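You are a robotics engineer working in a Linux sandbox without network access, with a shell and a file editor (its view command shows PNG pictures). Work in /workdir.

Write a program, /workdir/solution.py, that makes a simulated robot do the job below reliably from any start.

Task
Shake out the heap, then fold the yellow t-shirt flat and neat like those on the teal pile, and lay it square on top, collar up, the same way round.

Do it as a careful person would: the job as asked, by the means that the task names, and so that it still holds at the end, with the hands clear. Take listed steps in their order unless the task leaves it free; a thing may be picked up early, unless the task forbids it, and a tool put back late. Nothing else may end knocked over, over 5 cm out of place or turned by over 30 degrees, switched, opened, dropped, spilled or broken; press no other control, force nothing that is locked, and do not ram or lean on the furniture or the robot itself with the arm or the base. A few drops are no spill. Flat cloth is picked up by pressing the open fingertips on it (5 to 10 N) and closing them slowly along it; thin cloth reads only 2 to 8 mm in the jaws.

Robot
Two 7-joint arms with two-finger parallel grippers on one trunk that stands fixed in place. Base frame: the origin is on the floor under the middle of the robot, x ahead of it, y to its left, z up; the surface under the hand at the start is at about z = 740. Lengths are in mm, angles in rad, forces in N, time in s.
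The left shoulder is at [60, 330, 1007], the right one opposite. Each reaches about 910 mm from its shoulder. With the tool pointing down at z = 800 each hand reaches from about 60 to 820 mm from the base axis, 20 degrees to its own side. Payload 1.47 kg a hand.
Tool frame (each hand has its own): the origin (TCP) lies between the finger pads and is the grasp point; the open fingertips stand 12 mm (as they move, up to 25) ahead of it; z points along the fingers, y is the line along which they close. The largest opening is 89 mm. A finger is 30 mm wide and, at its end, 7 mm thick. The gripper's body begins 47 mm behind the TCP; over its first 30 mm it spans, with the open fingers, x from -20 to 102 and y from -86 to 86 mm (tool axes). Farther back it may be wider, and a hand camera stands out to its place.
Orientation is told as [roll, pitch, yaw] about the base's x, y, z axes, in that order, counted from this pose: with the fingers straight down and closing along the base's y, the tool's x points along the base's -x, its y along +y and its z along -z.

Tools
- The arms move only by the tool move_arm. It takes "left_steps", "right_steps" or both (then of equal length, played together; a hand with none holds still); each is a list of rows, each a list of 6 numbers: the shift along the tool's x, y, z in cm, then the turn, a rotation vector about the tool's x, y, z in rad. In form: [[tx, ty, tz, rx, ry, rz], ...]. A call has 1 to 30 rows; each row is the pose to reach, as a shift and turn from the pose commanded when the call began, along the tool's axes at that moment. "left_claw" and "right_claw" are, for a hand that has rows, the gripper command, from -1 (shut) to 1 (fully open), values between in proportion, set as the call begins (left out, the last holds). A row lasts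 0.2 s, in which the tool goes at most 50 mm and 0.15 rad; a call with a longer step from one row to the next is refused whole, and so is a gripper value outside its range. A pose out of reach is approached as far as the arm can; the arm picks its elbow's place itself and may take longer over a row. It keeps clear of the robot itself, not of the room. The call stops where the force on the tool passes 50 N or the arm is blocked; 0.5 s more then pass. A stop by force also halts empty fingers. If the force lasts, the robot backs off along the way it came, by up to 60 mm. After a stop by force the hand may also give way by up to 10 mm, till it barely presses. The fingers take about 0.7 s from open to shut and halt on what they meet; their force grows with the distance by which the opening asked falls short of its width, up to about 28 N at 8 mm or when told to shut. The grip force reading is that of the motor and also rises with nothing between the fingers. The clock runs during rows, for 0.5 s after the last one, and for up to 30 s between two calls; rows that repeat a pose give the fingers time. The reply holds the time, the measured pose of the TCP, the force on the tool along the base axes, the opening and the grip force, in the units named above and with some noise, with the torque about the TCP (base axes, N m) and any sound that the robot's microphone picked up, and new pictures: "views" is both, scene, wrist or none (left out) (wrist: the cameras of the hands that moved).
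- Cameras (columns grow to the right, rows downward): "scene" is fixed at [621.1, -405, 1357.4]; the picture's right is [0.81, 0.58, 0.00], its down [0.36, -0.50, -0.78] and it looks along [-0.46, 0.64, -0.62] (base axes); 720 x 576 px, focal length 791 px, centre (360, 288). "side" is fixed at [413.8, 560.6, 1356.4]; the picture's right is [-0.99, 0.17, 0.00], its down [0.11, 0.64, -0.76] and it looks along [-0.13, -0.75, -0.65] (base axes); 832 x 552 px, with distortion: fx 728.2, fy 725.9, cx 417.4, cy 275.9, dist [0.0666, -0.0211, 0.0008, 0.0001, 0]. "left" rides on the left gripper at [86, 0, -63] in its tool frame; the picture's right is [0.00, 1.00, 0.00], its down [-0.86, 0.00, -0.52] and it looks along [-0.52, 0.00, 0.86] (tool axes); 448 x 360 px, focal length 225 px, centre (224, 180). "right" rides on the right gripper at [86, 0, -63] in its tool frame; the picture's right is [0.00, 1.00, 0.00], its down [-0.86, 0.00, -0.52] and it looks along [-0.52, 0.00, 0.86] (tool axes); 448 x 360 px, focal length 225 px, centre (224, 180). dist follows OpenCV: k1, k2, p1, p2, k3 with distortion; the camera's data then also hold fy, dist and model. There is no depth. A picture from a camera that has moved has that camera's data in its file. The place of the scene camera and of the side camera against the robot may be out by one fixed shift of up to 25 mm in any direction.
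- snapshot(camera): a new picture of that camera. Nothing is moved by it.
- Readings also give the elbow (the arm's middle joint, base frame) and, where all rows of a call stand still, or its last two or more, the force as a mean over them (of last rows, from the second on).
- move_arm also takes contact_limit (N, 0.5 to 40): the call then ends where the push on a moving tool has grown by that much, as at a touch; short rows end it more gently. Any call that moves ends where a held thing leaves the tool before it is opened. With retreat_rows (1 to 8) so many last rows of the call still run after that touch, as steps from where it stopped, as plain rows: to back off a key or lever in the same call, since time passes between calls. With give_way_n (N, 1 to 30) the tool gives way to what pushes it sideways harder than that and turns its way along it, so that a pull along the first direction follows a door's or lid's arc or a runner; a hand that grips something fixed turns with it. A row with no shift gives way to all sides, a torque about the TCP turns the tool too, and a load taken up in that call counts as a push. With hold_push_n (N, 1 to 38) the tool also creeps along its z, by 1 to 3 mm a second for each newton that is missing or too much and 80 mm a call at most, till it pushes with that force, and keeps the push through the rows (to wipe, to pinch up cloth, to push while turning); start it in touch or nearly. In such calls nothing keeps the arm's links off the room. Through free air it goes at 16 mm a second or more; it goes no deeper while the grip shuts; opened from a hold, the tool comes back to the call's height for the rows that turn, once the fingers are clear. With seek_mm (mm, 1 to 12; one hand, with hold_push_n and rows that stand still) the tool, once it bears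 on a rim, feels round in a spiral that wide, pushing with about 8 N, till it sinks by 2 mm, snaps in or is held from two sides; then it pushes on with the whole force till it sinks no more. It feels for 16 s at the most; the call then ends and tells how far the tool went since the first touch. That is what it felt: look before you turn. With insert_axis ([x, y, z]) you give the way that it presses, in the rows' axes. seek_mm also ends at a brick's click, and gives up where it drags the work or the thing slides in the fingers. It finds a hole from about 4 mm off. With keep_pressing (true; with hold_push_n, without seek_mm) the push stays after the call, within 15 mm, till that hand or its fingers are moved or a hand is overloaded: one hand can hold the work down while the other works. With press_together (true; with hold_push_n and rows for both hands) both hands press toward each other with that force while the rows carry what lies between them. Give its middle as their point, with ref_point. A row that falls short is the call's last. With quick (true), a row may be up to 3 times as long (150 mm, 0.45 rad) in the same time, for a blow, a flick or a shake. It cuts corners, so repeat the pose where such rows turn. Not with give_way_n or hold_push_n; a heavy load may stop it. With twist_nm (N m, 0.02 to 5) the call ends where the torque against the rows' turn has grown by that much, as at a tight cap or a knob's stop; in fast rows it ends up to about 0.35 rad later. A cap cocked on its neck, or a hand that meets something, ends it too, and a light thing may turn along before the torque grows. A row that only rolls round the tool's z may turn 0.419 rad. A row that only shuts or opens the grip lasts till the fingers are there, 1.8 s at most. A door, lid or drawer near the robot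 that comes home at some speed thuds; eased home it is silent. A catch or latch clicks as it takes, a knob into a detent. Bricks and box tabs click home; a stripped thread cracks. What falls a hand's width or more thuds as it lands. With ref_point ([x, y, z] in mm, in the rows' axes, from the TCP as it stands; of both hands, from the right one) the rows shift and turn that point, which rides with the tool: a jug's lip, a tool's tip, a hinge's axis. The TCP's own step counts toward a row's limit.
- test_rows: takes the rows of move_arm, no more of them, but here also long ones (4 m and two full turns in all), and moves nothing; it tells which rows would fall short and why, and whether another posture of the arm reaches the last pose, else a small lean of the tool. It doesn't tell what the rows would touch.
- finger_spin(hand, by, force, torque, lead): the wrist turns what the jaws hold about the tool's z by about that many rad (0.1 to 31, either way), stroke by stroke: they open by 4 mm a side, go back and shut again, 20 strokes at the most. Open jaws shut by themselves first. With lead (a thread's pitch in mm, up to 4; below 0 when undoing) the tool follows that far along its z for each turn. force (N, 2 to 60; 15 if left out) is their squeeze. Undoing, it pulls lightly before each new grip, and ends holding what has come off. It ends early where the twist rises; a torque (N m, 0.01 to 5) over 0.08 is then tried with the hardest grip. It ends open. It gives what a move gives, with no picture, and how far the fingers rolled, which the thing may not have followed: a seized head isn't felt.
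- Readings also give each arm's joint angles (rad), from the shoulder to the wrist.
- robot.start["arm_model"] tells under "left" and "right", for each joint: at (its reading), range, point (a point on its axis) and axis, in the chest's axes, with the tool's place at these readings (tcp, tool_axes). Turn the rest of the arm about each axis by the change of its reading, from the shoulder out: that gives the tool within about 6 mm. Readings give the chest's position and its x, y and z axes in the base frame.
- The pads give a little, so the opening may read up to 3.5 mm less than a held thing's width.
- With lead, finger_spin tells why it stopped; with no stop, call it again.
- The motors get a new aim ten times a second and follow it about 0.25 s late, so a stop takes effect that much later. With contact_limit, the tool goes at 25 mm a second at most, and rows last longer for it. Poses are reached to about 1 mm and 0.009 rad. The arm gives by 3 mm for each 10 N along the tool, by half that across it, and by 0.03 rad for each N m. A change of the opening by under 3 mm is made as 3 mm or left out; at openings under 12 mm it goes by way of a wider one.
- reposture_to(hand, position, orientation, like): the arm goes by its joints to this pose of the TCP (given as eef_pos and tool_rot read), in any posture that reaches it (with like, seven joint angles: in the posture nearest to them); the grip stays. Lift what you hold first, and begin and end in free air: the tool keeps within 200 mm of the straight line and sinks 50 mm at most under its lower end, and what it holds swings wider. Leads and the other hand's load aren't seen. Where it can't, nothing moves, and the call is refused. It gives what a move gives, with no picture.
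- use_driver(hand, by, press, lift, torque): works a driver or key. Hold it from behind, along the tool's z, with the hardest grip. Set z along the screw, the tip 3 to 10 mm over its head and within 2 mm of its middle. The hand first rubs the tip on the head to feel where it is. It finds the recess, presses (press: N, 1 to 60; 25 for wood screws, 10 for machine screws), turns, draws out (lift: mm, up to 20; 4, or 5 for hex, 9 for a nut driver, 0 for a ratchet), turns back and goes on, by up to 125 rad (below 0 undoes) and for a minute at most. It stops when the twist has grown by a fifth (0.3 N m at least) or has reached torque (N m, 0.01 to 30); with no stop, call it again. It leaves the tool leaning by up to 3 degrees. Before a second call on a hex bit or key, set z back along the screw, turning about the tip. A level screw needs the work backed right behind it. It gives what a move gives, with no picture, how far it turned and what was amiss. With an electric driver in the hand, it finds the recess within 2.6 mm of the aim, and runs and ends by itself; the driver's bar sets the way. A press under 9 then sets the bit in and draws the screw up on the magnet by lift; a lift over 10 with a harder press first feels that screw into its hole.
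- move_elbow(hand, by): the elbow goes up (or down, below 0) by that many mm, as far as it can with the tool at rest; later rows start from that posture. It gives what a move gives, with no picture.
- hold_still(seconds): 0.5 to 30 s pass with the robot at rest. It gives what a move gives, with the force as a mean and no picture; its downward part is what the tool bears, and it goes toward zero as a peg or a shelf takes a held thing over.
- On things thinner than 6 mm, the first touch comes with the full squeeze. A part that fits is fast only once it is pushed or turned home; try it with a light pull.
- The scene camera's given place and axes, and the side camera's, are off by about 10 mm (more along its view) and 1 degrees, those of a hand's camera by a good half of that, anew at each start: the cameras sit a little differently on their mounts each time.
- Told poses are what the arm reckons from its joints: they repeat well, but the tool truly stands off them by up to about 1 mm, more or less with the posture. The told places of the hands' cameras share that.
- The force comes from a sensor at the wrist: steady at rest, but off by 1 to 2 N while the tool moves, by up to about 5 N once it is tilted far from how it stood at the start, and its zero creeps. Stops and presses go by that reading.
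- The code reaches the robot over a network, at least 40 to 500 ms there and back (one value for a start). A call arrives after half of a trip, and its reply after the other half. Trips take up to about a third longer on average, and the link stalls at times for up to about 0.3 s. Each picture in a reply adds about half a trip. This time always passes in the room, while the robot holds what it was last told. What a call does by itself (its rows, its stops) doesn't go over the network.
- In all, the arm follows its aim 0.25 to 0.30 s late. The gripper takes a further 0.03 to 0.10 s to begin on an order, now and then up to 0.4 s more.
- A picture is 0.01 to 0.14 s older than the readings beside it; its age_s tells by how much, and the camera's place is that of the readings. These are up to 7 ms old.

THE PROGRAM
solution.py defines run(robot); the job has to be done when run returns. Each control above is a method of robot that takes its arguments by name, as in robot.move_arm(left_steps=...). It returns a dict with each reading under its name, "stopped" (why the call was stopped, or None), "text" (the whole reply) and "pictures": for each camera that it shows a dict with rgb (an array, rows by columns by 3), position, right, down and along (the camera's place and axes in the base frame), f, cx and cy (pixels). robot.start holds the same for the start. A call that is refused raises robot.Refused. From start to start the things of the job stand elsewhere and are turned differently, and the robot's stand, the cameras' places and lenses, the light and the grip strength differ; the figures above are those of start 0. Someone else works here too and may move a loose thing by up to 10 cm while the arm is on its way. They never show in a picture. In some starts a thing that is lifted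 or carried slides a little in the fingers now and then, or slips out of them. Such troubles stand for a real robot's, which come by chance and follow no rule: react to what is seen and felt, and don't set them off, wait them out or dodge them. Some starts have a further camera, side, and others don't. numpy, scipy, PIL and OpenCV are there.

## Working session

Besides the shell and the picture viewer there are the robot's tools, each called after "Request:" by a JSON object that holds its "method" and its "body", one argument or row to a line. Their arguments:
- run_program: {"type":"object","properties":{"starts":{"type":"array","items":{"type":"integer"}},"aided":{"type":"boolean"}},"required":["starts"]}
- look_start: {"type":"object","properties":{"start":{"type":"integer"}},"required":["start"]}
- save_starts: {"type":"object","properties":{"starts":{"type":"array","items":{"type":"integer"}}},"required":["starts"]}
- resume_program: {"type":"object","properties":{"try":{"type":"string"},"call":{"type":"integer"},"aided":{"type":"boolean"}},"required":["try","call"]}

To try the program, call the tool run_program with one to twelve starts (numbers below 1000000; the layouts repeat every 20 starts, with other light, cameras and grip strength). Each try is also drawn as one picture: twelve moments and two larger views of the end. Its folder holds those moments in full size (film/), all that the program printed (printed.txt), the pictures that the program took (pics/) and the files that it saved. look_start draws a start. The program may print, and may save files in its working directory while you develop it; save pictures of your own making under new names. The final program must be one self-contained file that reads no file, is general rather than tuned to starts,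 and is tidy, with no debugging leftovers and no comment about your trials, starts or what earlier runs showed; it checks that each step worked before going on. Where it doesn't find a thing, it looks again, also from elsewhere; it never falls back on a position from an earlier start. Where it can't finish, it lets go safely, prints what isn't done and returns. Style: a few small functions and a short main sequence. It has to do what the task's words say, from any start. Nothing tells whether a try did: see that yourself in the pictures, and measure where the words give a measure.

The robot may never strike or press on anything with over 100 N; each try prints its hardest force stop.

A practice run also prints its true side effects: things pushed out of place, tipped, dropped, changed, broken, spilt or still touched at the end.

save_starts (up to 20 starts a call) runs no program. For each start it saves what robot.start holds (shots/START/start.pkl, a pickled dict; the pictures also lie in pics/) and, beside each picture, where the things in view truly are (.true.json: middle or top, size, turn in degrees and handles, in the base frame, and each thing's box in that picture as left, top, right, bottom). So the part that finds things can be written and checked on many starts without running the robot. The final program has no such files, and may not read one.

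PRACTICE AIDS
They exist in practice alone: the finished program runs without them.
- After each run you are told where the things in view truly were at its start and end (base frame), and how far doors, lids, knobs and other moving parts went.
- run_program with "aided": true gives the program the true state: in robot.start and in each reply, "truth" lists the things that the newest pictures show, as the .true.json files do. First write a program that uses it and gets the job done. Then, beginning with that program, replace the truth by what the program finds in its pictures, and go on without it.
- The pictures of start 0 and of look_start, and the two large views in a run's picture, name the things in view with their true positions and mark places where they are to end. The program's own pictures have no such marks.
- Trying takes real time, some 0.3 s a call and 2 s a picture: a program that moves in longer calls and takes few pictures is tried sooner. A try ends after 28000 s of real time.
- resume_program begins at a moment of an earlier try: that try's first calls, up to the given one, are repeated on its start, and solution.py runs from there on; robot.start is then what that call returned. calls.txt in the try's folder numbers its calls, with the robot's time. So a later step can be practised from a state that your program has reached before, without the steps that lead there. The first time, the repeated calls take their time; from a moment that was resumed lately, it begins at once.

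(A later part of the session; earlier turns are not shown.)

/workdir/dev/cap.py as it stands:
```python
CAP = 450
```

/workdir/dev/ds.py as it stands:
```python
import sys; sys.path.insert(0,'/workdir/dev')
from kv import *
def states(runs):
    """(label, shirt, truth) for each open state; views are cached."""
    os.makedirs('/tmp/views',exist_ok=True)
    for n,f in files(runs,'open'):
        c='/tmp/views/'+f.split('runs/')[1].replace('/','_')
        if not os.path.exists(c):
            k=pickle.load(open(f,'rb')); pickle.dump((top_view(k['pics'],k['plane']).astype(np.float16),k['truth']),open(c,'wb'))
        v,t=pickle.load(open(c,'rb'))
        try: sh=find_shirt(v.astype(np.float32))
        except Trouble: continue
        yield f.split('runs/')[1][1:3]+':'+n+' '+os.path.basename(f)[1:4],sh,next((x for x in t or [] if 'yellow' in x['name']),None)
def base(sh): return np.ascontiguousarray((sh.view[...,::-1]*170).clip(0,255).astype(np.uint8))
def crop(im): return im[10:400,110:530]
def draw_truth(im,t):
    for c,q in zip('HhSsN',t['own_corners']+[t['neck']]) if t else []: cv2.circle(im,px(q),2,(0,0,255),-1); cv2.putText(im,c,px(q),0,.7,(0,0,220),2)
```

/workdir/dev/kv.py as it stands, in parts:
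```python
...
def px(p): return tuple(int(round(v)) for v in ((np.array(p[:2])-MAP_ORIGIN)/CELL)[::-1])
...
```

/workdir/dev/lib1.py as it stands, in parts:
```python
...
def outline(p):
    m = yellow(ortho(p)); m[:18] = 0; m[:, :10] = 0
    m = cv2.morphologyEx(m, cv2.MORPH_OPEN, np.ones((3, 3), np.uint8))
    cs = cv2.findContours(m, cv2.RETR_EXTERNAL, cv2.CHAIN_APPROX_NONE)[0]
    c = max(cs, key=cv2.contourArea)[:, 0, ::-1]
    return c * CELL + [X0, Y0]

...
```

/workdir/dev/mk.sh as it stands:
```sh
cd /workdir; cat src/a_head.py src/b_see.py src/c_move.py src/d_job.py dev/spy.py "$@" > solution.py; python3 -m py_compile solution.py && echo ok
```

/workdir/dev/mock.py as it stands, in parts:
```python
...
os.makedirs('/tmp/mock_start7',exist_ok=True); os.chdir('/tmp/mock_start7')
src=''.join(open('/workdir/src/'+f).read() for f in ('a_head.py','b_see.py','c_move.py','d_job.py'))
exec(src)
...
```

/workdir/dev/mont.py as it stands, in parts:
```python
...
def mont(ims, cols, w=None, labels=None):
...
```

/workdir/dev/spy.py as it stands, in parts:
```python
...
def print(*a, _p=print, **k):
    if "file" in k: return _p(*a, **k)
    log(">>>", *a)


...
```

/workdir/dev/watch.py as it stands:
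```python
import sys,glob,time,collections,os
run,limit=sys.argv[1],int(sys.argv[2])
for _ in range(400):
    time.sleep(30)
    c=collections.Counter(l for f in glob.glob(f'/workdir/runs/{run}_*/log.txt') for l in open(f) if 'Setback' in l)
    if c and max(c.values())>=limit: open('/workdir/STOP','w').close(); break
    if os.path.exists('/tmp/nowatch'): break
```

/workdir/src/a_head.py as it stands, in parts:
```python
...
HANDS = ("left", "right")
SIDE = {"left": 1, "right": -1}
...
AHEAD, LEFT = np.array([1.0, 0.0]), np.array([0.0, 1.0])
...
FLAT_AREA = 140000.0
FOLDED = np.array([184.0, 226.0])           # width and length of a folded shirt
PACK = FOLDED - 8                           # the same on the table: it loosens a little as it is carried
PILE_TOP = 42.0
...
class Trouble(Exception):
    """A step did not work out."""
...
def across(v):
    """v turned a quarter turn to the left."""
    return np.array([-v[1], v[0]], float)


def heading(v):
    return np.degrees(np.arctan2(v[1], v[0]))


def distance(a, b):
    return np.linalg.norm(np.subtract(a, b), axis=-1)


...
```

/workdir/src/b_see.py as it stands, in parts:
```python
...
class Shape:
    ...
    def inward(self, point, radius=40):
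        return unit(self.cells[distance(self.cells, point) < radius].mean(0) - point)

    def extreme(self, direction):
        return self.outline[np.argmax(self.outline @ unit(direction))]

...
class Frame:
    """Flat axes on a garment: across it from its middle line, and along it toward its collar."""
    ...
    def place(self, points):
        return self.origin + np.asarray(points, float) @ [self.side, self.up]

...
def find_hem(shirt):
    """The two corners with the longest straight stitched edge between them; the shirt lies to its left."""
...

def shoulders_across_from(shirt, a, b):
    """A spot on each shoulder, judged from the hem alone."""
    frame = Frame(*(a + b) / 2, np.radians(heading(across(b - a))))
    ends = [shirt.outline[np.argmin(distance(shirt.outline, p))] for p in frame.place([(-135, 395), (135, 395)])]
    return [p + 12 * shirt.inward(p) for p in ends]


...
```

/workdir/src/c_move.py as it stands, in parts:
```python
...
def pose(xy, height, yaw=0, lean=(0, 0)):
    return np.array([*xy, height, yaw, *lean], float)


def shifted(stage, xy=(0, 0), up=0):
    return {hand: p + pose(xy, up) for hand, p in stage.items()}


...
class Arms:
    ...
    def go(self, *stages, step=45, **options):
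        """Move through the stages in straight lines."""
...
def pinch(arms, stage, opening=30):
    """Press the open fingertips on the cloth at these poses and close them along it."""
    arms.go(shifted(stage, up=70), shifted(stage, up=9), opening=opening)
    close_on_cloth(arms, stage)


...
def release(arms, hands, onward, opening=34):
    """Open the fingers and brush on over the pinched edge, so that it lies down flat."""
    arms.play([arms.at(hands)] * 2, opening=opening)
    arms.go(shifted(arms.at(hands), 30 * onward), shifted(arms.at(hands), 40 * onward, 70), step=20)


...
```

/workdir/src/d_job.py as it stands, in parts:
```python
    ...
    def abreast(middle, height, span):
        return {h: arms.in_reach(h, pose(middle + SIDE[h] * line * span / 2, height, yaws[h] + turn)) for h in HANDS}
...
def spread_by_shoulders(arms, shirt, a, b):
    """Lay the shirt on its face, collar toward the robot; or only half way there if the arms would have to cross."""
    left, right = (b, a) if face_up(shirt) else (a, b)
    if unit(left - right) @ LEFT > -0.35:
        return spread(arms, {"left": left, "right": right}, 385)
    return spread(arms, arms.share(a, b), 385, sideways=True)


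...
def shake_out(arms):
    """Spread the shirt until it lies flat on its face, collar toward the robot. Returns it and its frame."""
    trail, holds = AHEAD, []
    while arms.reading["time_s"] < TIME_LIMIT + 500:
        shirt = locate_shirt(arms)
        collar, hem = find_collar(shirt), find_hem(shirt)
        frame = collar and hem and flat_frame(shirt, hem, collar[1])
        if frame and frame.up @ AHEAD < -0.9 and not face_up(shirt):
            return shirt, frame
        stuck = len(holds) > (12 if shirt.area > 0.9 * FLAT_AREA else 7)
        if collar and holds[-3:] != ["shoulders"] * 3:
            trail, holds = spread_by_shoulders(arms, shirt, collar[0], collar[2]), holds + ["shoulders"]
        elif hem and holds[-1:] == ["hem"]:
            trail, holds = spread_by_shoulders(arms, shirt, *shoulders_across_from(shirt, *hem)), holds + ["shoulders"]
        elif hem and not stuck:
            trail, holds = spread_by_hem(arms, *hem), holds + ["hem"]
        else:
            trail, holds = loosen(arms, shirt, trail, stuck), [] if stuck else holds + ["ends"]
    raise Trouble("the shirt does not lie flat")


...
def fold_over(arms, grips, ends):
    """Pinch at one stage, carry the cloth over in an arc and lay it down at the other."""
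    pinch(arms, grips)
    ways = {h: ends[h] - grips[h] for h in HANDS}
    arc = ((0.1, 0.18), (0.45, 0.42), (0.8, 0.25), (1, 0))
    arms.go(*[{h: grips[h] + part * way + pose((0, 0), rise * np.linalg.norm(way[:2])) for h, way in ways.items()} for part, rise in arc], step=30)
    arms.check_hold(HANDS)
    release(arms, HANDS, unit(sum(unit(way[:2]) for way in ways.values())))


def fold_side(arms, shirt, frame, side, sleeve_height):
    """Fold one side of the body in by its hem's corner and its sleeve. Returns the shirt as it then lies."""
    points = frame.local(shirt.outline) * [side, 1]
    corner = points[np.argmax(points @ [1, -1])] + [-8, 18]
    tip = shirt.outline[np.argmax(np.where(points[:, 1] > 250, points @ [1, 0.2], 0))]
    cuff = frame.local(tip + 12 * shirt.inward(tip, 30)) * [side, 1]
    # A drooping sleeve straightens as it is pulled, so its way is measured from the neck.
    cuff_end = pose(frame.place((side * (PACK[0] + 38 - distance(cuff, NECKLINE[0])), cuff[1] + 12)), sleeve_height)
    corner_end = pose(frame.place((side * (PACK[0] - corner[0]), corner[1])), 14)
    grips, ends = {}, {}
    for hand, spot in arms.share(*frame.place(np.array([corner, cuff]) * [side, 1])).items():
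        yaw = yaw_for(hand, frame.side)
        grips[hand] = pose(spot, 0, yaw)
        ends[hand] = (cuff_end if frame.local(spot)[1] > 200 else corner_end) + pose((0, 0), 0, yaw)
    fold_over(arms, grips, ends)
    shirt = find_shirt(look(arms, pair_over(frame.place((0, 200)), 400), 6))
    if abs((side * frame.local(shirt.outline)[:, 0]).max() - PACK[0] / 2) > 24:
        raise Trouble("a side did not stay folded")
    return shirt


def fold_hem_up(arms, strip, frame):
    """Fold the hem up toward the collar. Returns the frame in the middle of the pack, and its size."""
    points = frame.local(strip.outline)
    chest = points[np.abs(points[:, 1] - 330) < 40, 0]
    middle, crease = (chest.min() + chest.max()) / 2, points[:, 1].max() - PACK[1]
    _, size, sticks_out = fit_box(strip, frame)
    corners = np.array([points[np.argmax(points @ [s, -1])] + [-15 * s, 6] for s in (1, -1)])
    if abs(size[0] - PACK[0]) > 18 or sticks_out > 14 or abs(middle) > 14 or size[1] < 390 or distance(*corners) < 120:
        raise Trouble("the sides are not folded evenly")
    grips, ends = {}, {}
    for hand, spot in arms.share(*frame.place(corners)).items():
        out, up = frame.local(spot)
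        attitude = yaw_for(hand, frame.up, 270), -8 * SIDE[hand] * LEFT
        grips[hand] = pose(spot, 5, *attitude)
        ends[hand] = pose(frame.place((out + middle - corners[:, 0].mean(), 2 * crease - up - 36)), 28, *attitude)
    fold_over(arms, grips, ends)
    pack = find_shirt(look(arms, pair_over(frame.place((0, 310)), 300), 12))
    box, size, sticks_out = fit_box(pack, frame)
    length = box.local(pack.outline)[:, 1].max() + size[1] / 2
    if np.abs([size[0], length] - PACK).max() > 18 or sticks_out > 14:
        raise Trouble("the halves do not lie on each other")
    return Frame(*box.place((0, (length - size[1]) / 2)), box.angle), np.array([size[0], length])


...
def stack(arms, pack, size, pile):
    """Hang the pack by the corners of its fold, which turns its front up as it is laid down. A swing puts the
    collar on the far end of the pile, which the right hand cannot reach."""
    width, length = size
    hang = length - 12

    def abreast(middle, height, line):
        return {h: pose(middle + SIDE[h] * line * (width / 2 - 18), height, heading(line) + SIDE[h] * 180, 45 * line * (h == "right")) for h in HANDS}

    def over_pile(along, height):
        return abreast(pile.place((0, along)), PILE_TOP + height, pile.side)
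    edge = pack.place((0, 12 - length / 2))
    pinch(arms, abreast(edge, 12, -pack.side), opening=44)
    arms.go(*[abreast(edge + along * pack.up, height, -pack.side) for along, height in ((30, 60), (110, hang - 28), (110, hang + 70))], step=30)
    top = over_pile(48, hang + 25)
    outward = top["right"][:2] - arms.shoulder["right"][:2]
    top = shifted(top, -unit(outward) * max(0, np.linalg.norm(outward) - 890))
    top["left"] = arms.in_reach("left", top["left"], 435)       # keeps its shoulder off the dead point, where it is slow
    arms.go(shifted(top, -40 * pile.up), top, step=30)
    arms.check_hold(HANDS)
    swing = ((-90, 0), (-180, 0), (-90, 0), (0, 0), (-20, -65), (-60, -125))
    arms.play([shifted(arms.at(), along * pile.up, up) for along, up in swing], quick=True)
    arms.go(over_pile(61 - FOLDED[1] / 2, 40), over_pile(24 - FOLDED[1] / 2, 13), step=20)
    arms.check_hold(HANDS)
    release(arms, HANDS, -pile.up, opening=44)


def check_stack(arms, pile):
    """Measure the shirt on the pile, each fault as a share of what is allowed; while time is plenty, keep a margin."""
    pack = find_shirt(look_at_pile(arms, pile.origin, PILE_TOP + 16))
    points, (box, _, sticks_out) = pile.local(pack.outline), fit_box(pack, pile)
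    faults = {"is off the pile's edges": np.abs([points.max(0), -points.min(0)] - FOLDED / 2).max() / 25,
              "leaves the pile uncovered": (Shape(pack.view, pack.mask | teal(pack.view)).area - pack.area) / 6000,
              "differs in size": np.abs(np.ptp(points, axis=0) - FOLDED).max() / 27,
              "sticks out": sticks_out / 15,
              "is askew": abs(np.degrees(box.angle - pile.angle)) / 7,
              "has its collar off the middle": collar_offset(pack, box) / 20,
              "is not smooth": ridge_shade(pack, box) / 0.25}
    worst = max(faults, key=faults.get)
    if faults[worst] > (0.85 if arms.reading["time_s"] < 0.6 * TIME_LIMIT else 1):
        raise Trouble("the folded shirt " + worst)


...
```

```bash
cd /workdir; mkdir -p dev/old/v17; cp src/*.py dev/old/v17/; python3 - <<'EOF'
def sub(f,a,b):
    s=open(f).read(); assert s.count(a)==1,(f,a,s.count(a)); open(f,'w').write(s.replace(a,b))
A,B,C,D=['src/'+n for n in ('a_head.py','b_see.py','c_move.py','d_job.py')]
sub(B,'''def shoulders_across_from(shirt, a, b):
    """A spot on each shoulder, judged from the hem alone."""
    frame = Frame(*(a + b) / 2, np.radians(heading(across(b - a))))
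    ends = [shirt.outline[np.argmin(distance(shirt.outline, p))] for p in frame.place([(-135, 395), (135, 395)])]
    return [p + 12 * shirt.inward(p) for p in ends]
''','''def guess_shoulders(shirt, a, b):
    """A spot on each shoulder, judged from the corners of the hem."""
    frame = Frame(*(a + b) / 2, np.radians(heading(across(b - a))))
    a, b = (shirt.outline[np.argmin(distance(shirt.outline, p))] for p in frame.place([(-135, 395), (135, 395)]))
    return (a + 12 * shirt.inward(a), b + 12 * shirt.inward(b)) if distance(a, b) > 225 else None


def guess_hem(shirt, trail):
    """The corners that trailed last as the shirt was laid down by its shoulders."""
    a, b = shirt.extreme(trail - across(trail)), shirt.extreme(trail + across(trail))
    return (a, b) if 230 < distance(a, b) < 345 and shirt.area > 0.8 * FLAT_AREA else None
''')
sub(D,'''        stuck = len(holds) > (12 if shirt.area > 0.9 * FLAT_AREA else 7)
        if collar and holds[-3:] != ["shoulders"] * 3:
            trail, holds = spread_by_shoulders(arms, shirt, collar[0], collar[2]), holds + ["shoulders"]
        elif hem and holds[-1:] == ["hem"]:
            trail, holds = spread_by_shoulders(arms, shirt, *shoulders_across_from(shirt, *hem)), holds + ["shoulders"]
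        elif hem and not stuck:
''','''        stuck = len(holds) > (12 if shirt.area > 0.9 * FLAT_AREA else 7)
        shoulders = collar and collar[::2]
        if holds[-1:] == ["hem"]:
            shoulders, hem = shoulders or hem and guess_shoulders(shirt, *hem), None
        elif holds[-1:] == ["shoulders"]:
            hem = hem or guess_hem(shirt, trail)
        if shoulders and holds[-3:] != ["shoulders"] * 3:
            trail, holds = spread_by_shoulders(arms, shirt, *shoulders), holds + ["shoulders"]
        elif hem and not stuck:
''')
sub(D,'''    """Pinch at one stage, carry the cloth over in an arc and lay it down at the other."""
    pinch(arms, grips)
    ways = {h: ends[h] - grips[h] for h in HANDS}
    arc = ((0.1, 0.18), (0.45, 0.42), (0.8, 0.25), (1, 0))
    arms.go(*[{h: grips[h] + part * way + pose((0, 0), rise * np.linalg.norm(way[:2])) for h, way in ways.items()} for part, rise in arc], step=30)
''','''    """Pinch at one stage, carry the cloth over in an arc, the wrists leaning apart, and lay it down at the other."""
    pinch(arms, grips)
    ways = {h: ends[h] - grips[h] for h in HANDS}
    lifts = {h: pose((0, 0), np.linalg.norm(ways[h][:2]), 0, -25 * SIDE[h] * LEFT) for h in HANDS}
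    arc = ((0.1, 0.18), (0.45, 0.42), (0.8, 0.25), (1, 0))
    arms.go(*[{h: grips[h] + part * ways[h] + rise * lifts[h] for h in HANDS} for part, rise in arc], step=30)
''')
sub(D,"(PACK[0] + 38 - distance(cuff","(PACK[0] + 34 - distance(cuff")
sub(D,'''    corners = np.array([points[np.argmax(points @ [s, -1])] + [-15 * s, 6] for s in (1, -1)])
    if abs(size[0] - PACK[0]) > 18 or sticks_out > 14 or abs(middle) > 14 or size[1] < 390 or distance(*corners) < 120:
        raise Trouble("the sides are not folded evenly")
''','''    corners = np.array([points[np.argmax(points @ [s, -1])] for s in (1, -1)])
    hem_middle, hem_width = corners[:, 0].mean(), distance(*corners)
    if abs(size[0] - PACK[0]) > 20 or sticks_out > 14 or abs(middle) > 14 or size[1] < 390 or hem_width < 125:
        raise Trouble("the sides are not folded evenly")
    corners = np.c_[hem_middle + np.array([1, -1]) * max(hem_width / 2 - 15, 63), corners[:, 1] + 6]
''')
sub(D,"out + middle - corners[:, 0].mean(),","out + middle - hem_middle + 5,")
sub(D,'''    hang = length - 12

''','''    hang = length - 12
    aim = Frame(*pile.place((2, 0)), pile.angle + np.radians(2))     # the pack settles a little to the right

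''')
sub(D,"return abreast(pile.place((0, along)), PILE_TOP + height, pile.side)","return abreast(aim.place((0, along)), PILE_TOP + height, aim.side)")
sub(D,"shifted(top, -40 * pile.up)","shifted(top, -40 * aim.up)")
sub(D,"along * pile.up, up) for along","along * aim.up, up) for along")
sub(D,"release(arms, HANDS, -pile.up, opening=44)","release(arms, HANDS, -aim.up, opening=44)")
sub(D,"- FOLDED).max() / 27","- FOLDED).max() / 22")
EOF
cat > dev/t_gh.py <<'EOF'
from ds import *
ims=[];labs=[]
for lab,sh,t in states(sys.argv[1]):
    hem=find_hem(sh); g=guess_hem(sh,AHEAD)
    if not hem and g:
        im=base(sh); draw_truth(im,t)
        for p,c in zip(g,((0,160,0),(200,80,0))): cv2.circle(im,px(p),8,c,2)
        ims.append(crop(im)); labs.append(lab+' %.2f'%(sh.area/FLAT_AREA))
print(len(ims))
cv2.imwrite('/workdir/view/a.jpg',mont(ims,5,300,labs))
EOF
cd dev; python3 t_gh.py 015,016,017; cd ..; python3 dev/mock.py heap 014_start17/k017_open 014_start0/k057_open 014_start9/k044_open 014_start2/k082_open 016_start43/k045_open 016_start43/k072_open 017_start78/k061_open 017_start70/k117_open 014_start13/k111_open 017_start60/k083_side 017_start60/k093_side 014_start13/k140_half 014_start17/k103_pile 014_start17/k105_pile 014_start17/k118_end | grep -v "release\|close_on" | tail -42
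```

```text
5
167 spread_by_shoulders/spread [450 203 420  90   0   0] [ 450 -153  420 -270    0    0]
169 spread_by_shoulders/spread/go [705 203 405  90  20  -4] [ 705 -153  405 -270   21    6]
172 spread_by_shoulders/spread/go [290 203   5  90   0   0] [ 290 -153    5 -270    0    0]
180 locate_shirt/look/go [450 338 321  90   0 -31] [ 450 -288  321  -90    0   31]
187 spread_by_hem/spread/pinch/go [636 126   9 265   0   0] [617 -98   9 -95   0   0]
193 spread_by_hem/spread/go [550  25 455 180  12  -7] [ 350   25  455 -180    0    0]
195 spread_by_hem/spread/go [622  25 455 180  21 -11] [ 278   25  455 -180    0    0]
197 spread_by_hem/spread [619  25 455 180  21 -11] [ 281   25  455 -180    0    0]
198 spread_by_hem/spread/go [619 240 440 180  10  -2] [ 281  240  440 -180    6   17]
202 spread_by_hem/spread/go [ 619 -210    5  180   14  -14] [ 281 -210    5 -180   -2   -1]
208 locate_shirt/look/go [450 338 321  90   0 -31] [ 450 -288  321  -90    0   31]
213 loosen/pull_out/go [360 430 280  90   0   0] [ 290 -224  130 -237    0    0]
214 loosen/pull_out/go [360 430 280  90   0   0] [ 290 -224    0 -237   -2   -1]
221 loosen/pull_out/draw_out/go [360 430 280  90   0   0] [ 450  155  540 -237   21   26]
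223 loosen/pull_out/draw_out [360 430 280  90   0   0] [ 450  155  540 -237   21   26]
226 loosen/pull_out/draw_out/go [360 430 280  90   0   0] [ 450 -225   20 -237    0    0]
234 locate_shirt/look/go [450 338 321  90   0 -31] [ 450 -288  321  -90    0   31]
238 fold_side/fold_over/pinch/go [ 374 -162    9  178    0    0] [ 645 -125    9 -182    0    0]
243 fold_side/fold_over/go [368  48  20 178   0   0] [ 648  -14   14 -182    0    0]
250 fold_side/look/go [458 252 281  90   0 -31] [ 458 -204  281  -90    0   31]
254 fold_side/fold_over/pinch/go [655 152   9 178   0   0] [ 349  249    9 -182    0    0]
259 fold_side/fold_over/go [652  61  14 178   0   0] [ 329   -5   30 -182    0    0]
266 fold_side/look/go [458 252 281  90   0 -31] [ 458 -204  281  -90    0   31]
272 fold_hem_up/fold_over/pinch/go [670  79  14 268   0  -8] [ 664  -47   14 -272    0    8]
279 fold_hem_up/fold_over/go [274  90  28 268   0  -8] [ 272  -36   28 -272    0    8]
287 fold_hem_up/look/go [348 205 281  90   0 -31] [ 348 -151  281  -90    0   31]
289 look_at_pile/look/go [420 603 281  90   0 -31] [ 360 -430  280  -90    0    0]
290 look_at_pile/look/go [424 636 281  90   0 -31] [ 360 -430  280  -90    0    0]
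296 pinch/go [456  90  21 268   0   0] [449 -67  21 -92   2  45]
301 go [346  95 283 268   0   0] [339 -62 283 -92   2  45]
306 go [490 616 280 257  17  11] [ 454  464  280 -103   23   57]
308  [431 630 155 257  17  11] [ 396  478  155 -103   23   57]
310 go [357 648  55 257   0   0] [ 321  495   55 -103   12   47]
318 look_at_pile/look/go [425 637 281  90   0 -31] [ 360 -430  280  -90    0    0]
Setback: the folded shirt differs in size
319  [425 637 281  90   0 -31] [ 360 -430  280  -90    0    0]
321 go [360 430 280  90   0   0] [ 360 -430  280  -90    0    0]
322  [360 430 280  90   0   0] [ 360 -430  280  -90    0    0]
324 go [360 430 280  90   0   0] [ 360 -430  280  -90    0    0]
325 locate_shirt/look/go [450 338 321  90   0 -31] [ 450 -288  321  -90    0   31]
end of pictures pop from empty list
2.9571309089660645
```

View /workdir/view/a.jpg

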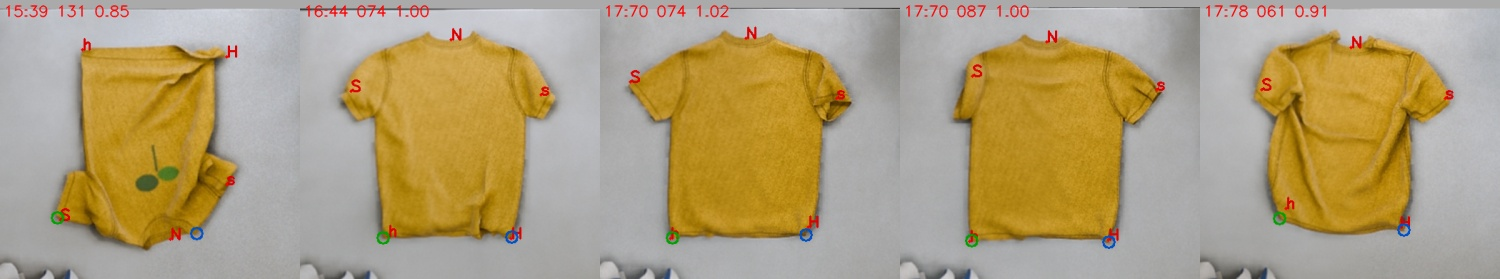

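```bash
cd /workdir; echo "CAP = 600" > dev/cap.py; sh dev/mk.sh dev/cap.py; rm -f STOP /tmp/nowatch; nohup setsid python3 dev/watch.py 018 10 >/dev/null 2>&1 &
```

```text
ok
```

Request:
{"method": "run_program", "body": {
  "starts": [80,81,82,84,85,88,90,92,93,95,98,99],
  "aided": true
}}

```text
start 80: the program ran to its end; ended at 367 s after 135 calls; force stops 0; side effects: none; picture: runs/018_start80/film.png
truly, at the start (base frame, mm): yellow t-shirt middle [417.0, 41.0, 772.0], its own corners (two of the hem, then the upper outer ends) [[496.0, 45.0, 741.0], [424.0, 36.0, 741.0], [368.0, 139.0, 741.0], [472.0, -36.0, 741.0]], the middle of its top edge [333.0, 63.0, 745.0], 20% lying open
truly, at the end (base frame, mm): yellow t-shirt middle [421.0, 510.0, 795.0], its own corners (two of the hem, then the upper outer ends) [[528.0, 556.0, 788.0], [489.0, 426.0, 795.0], [489.0, 471.0, 797.0], [492.0, 514.0, 793.0]], the middle of its top edge [528.0, 487.0, 783.0], 27% lying open; folded teal t-shirt middle [435.0, 505.0, 750.0], turned -103.0 degrees

start 81: the program ran to its end; ended at 618 s after 237 calls; force stops 0; side effects: none; picture: runs/018_start81/film.png
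truly, at the start (base frame, mm): yellow t-shirt middle [417.0, 41.0, 772.0], its own corners (two of the hem, then the upper outer ends) [[496.0, 46.0, 741.0], [424.0, 37.0, 741.0], [368.0, 139.0, 741.0], [472.0, -36.0, 741.0]], the middle of its top edge [333.0, 63.0, 745.0], 20% lying open; folded teal t-shirt middle [416.0, 542.0, 771.0], turned -96.0 degrees; folded teal t-shirt middle [426.0, 539.0, 750.0], turned -99.0 degrees
truly, at the end (base frame, mm): yellow t-shirt middle [438.0, 30.0, 744.0], its own corners (two of the hem, then the upper outer ends) [[666.0, 186.0, 751.0], [662.0, -121.0, 742.0], [328.0, -212.0, 741.0], [335.0, 270.0, 745.0]], the middle of its top edge [248.0, 27.0, 742.0], 97% lying open; folded teal t-shirt middle [416.0, 542.0, 771.0], turned -96.0 degrees; folded teal t-shirt middle [426.0, 539.0, 750.0], turned -99.0 degrees

start 82: the program ran to its end; ended at 708 s after 286 calls; force stops 0; side effects: none; picture: runs/018_start82/film.png
truly, at the start (base frame, mm): yellow t-shirt middle [417.0, 41.0, 772.0], its own corners (two of the hem, then the upper outer ends) [[496.0, 46.0, 741.0], [424.0, 37.0, 741.0], [368.0, 139.0, 741.0], [472.0, -36.0, 741.0]], the middle of its top edge [333.0, 63.0, 745.0], 20% lying open; folded teal t-shirt middle [380.0, 544.0, 771.0], turned -105.0 degrees
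truly, at the end (base frame, mm): yellow t-shirt middle [381.0, 549.0, 795.0], its own corners (two of the hem, then the upper outer ends) [[490.0, 615.0, 786.0], [439.0, 489.0, 792.0], [417.0, 579.0, 807.0], [425.0, 515.0, 790.0]], the middle of its top edge [491.0, 507.0, 782.0], 28% lying open; folded teal t-shirt middle [379.0, 544.0, 771.0], turned -105.0 degrees; folded teal t-shirt middle [389.0, 544.0, 750.0], turned -107.0 degrees

start 84: the program ran to its end; ended at 362 s after 149 calls; force stops 0; side effects: none; picture: runs/018_start84/film.png
truly, at the start (base frame, mm): yellow t-shirt middle [423.0, 59.0, 772.0], its own corners (two of the hem, then the upper outer ends) [[344.0, 55.0, 741.0], [416.0, 64.0, 741.0], [472.0, -39.0, 741.0], [368.0, 136.0, 741.0]], the middle of its top edge [507.0, 37.0, 745.0], 20% lying open; folded teal t-shirt middle [376.0, 540.0, 771.0], turned -75.0 degrees; folded teal t-shirt middle [386.0, 553.0, 750.0], turned -77.0 degrees
truly, at the end (base frame, mm): yellow t-shirt middle [385.0, 543.0, 794.0], its own corners (two of the hem, then the upper outer ends) [[439.0, 640.0, 790.0], [471.0, 523.0, 787.0], [464.0, 553.0, 795.0], [450.0, 533.0, 790.0]], the middle of its top edge [489.0, 582.0, 771.0], 29% lying open

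start 85: the program ran to its end; ended at 607 s after 244 calls; force stops 0; side effects: tee is still touched; picture: runs/018_start85/film.png
truly, at the start (base frame, mm): yellow t-shirt middle [423.0, 59.0, 772.0], its own corners (two of the hem, then the upper outer ends) [[344.0, 55.0, 741.0], [416.0, 64.0, 741.0], [472.0, -39.0, 741.0], [368.0, 136.0, 741.0]], the middle of its top edge [507.0, 37.0, 745.0], 20% lying open; folded teal t-shirt middle [380.0, 536.0, 771.0], turned -98.0 degrees
truly, at the end (base frame, mm): yellow t-shirt middle [440.0, 22.0, 744.0], its own corners (two of the hem, then the upper outer ends) [[674.0, 168.0, 746.0], [656.0, -115.0, 742.0], [338.0, -201.0, 749.0], [353.0, 211.0, 741.0]], the middle of its top edge [250.0, 33.0, 742.0], 96% lying open; tea towel middle [806.0, -232.0, 763.0], its own corners [[816.0, -94.0, 741.0], [737.0, -239.0, 741.0], [878.0, -340.0, 741.0], [884.0, -200.0, 752.0]], 23% lying open

start 88: the program ran to its end; ended at 286 s after 119 calls; force stops 0; side effects: none; picture: runs/018_start88/film.png
truly, at the start (base frame, mm): yellow t-shirt middle [417.0, 41.0, 772.0], its own corners (two of the hem, then the upper outer ends) [[496.0, 46.0, 741.0], [424.0, 37.0, 741.0], [368.0, 139.0, 741.0], [472.0, -36.0, 741.0]], the middle of its top edge [333.0, 63.0, 745.0], 20% lying open
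truly, at the end (base frame, mm): yellow t-shirt middle [432.0, 509.0, 793.0], its own corners (two of the hem, then the upper outer ends) [[494.0, 583.0, 786.0], [543.0, 468.0, 786.0], [475.0, 576.0, 797.0], [469.0, 472.0, 800.0]], the middle of its top edge [546.0, 549.0, 782.0], 29% lying open; folded teal t-shirt middle [436.0, 516.0, 771.0], turned -70.0 degrees; folded teal t-shirt middle [445.0, 526.0, 750.0], turned -73.0 degrees

start 90: the program ran to its end; ended at 629 s after 252 calls; force stops 0; side effects: none; picture: runs/018_start90/film.png
truly, at the start (base frame, mm): yellow t-shirt middle [417.0, 41.0, 772.0], its own corners (two of the hem, then the upper outer ends) [[496.0, 45.0, 741.0], [424.0, 36.0, 741.0], [368.0, 139.0, 741.0], [472.0, -36.0, 741.0]], the middle of its top edge [333.0, 63.0, 745.0], 20% lying open; folded teal t-shirt middle [427.0, 480.0, 771.0], turned -108.0 degrees; folded teal t-shirt middle [437.0, 482.0, 750.0], turned -111.0 degrees
truly, at the end (base frame, mm): yellow t-shirt middle [462.0, 122.0, 744.0], its own corners (two of the hem, then the upper outer ends) [[626.0, -97.0, 742.0], [325.0, -106.0, 753.0], [214.0, 213.0, 746.0], [638.0, 189.0, 760.0]], the middle of its top edge [452.0, 319.0, 742.0], 95% lying open; folded teal t-shirt middle [427.0, 480.0, 771.0], turned -108.0 degrees; folded teal t-shirt middle [437.0, 482.0, 750.0], turned -111.0 degrees

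start 92: the program ran to its end; ended at 623 s after 244 calls; force stops 0; side effects: none; picture: runs/018_start92/film.png
truly, at the start (base frame, mm): yellow t-shirt middle [417.0, 41.0, 772.0], its own corners (two of the hem, then the upper outer ends) [[496.0, 46.0, 741.0], [424.0, 37.0, 741.0], [368.0, 139.0, 741.0], [472.0, -36.0, 741.0]], the middle of its top edge [333.0, 63.0, 745.0], 20% lying open; folded teal t-shirt middle [422.0, 523.0, 771.0], turned -91.0 degrees; folded teal t-shirt middle [432.0, 524.0, 750.0], turned -94.0 degrees
truly, at the end (base frame, mm): yellow t-shirt middle [422.0, 52.0, 745.0], its own corners (two of the hem, then the upper outer ends) [[281.0, -161.0, 750.0], [526.0, -184.0, 742.0], [668.0, 125.0, 741.0], [302.0, 160.0, 770.0]], the middle of its top edge [443.0, 251.0, 742.0], 90% lying open; folded teal t-shirt middle [422.0, 523.0, 771.0], turned -91.0 degrees; folded teal t-shirt middle [432.0, 524.0, 750.0], turned -94.0 degrees

start 93: the program ran to its end; ended at 327 s after 134 calls; force stops 0; side effects: none; picture: runs/018_start93/film.png
truly, at the start (base frame, mm): yellow t-shirt middle [423.0, 59.0, 772.0], its own corners (two of the hem, then the upper outer ends) [[344.0, 55.0, 741.0], [416.0, 64.0, 741.0], [472.0, -39.0, 741.0], [368.0, 136.0, 741.0]], the middle of its top edge [507.0, 37.0, 745.0], 20% lying open; folded teal t-shirt middle [430.0, 481.0, 771.0], turned -70.0 degrees; folded teal t-shirt middle [438.0, 490.0, 750.0], turned -72.0 degrees
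truly, at the end (base frame, mm): yellow t-shirt middle [432.0, 484.0, 795.0], its own corners (two of the hem, then the upper outer ends) [[495.0, 568.0, 788.0], [526.0, 472.0, 792.0], [457.0, 499.0, 807.0], [501.0, 470.0, 802.0]], the middle of its top edge [540.0, 514.0, 779.0], 27% lying open; folded teal t-shirt middle [438.0, 490.0, 750.0], turned -72.0 degrees

start 95: the program ran to its end; ended at 250 s after 108 calls; force stops 0; side effects: none; picture: runs/018_start95/film.png
truly, at the start (base frame, mm): yellow t-shirt middle [417.0, 41.0, 772.0], its own corners (two of the hem, then the upper outer ends) [[496.0, 46.0, 741.0], [424.0, 37.0, 741.0], [368.0, 139.0, 741.0], [472.0, -36.0, 741.0]], the middle of its top edge [333.0, 63.0, 745.0], 20% lying open; folded teal t-shirt middle [423.0, 536.0, 771.0], turned -105.0 degrees
truly, at the end (base frame, mm): yellow t-shirt middle [415.0, 548.0, 795.0], its own corners (two of the hem, then the upper outer ends) [[510.0, 591.0, 791.0], [459.0, 443.0, 787.0], [473.0, 562.0, 807.0], [461.0, 574.0, 792.0]], the middle of its top edge [528.0, 530.0, 783.0], 29% lying open; folded teal t-shirt middle [423.0, 536.0, 771.0], turned -105.0 degrees; folded teal t-shirt middle [433.0, 536.0, 750.0], turned -108.0 degrees

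start 98: the program ran to its end; ended at 326 s after 122 calls; force stops 0; side effects: none; picture: runs/018_start98/film.png
truly, at the start (base frame, mm): yellow t-shirt middle [423.0, 59.0, 772.0], its own corners (two of the hem, then the upper outer ends) [[344.0, 55.0, 741.0], [416.0, 64.0, 741.0], [472.0, -39.0, 741.0], [368.0, 136.0, 741.0]], the middle of its top edge [507.0, 37.0, 745.0], 20% lying open; folded teal t-shirt middle [431.0, 557.0, 771.0], turned -97.0 degrees; folded teal t-shirt middle [441.0, 553.0, 750.0], turned -100.0 degrees
truly, at the end (base frame, mm): yellow t-shirt middle [434.0, 558.0, 795.0], its own corners (two of the hem, then the upper outer ends) [[516.0, 615.0, 788.0], [504.0, 473.0, 788.0], [498.0, 580.0, 795.0], [499.0, 573.0, 784.0]], the middle of its top edge [543.0, 535.0, 779.0], 28% lying open; folded teal t-shirt middle [431.0, 557.0, 771.0], turned -97.0 degrees; folded teal t-shirt middle [441.0, 553.0, 750.0], turned -100.0 degrees

start 99: the program ran to its end; ended at 600 s after 249 calls; force stops 0; side effects: tee is still touched; picture: runs/018_start99/film.png
truly, at the start (base frame, mm): yellow t-shirt middle [417.0, 41.0, 772.0], its own corners (two of the hem, then the upper outer ends) [[496.0, 46.0, 741.0], [424.0, 37.0, 741.0], [368.0, 139.0, 741.0], [472.0, -36.0, 741.0]], the middle of its top edge [333.0, 63.0, 745.0], 20% lying open; folded teal t-shirt middle [436.0, 479.0, 771.0], turned -70.0 degrees; folded teal t-shirt middle [445.0, 488.0, 750.0], turned -72.0 degrees
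truly, at the end (base frame, mm): yellow t-shirt middle [430.0, 201.0, 755.0], its own corners (two of the hem, then the upper outer ends) [[390.0, 25.0, 741.0], [465.0, 5.0, 749.0], [443.0, 319.0, 747.0], [386.0, 205.0, 741.0]], the middle of its top edge [460.0, 264.0, 742.0], 27% lying open; folded teal t-shirt middle [436.0, 479.0, 771.0], turned -70.0 degrees; folded teal t-shirt middle [445.0, 488.0, 750.0], turned -72.0 degrees
```

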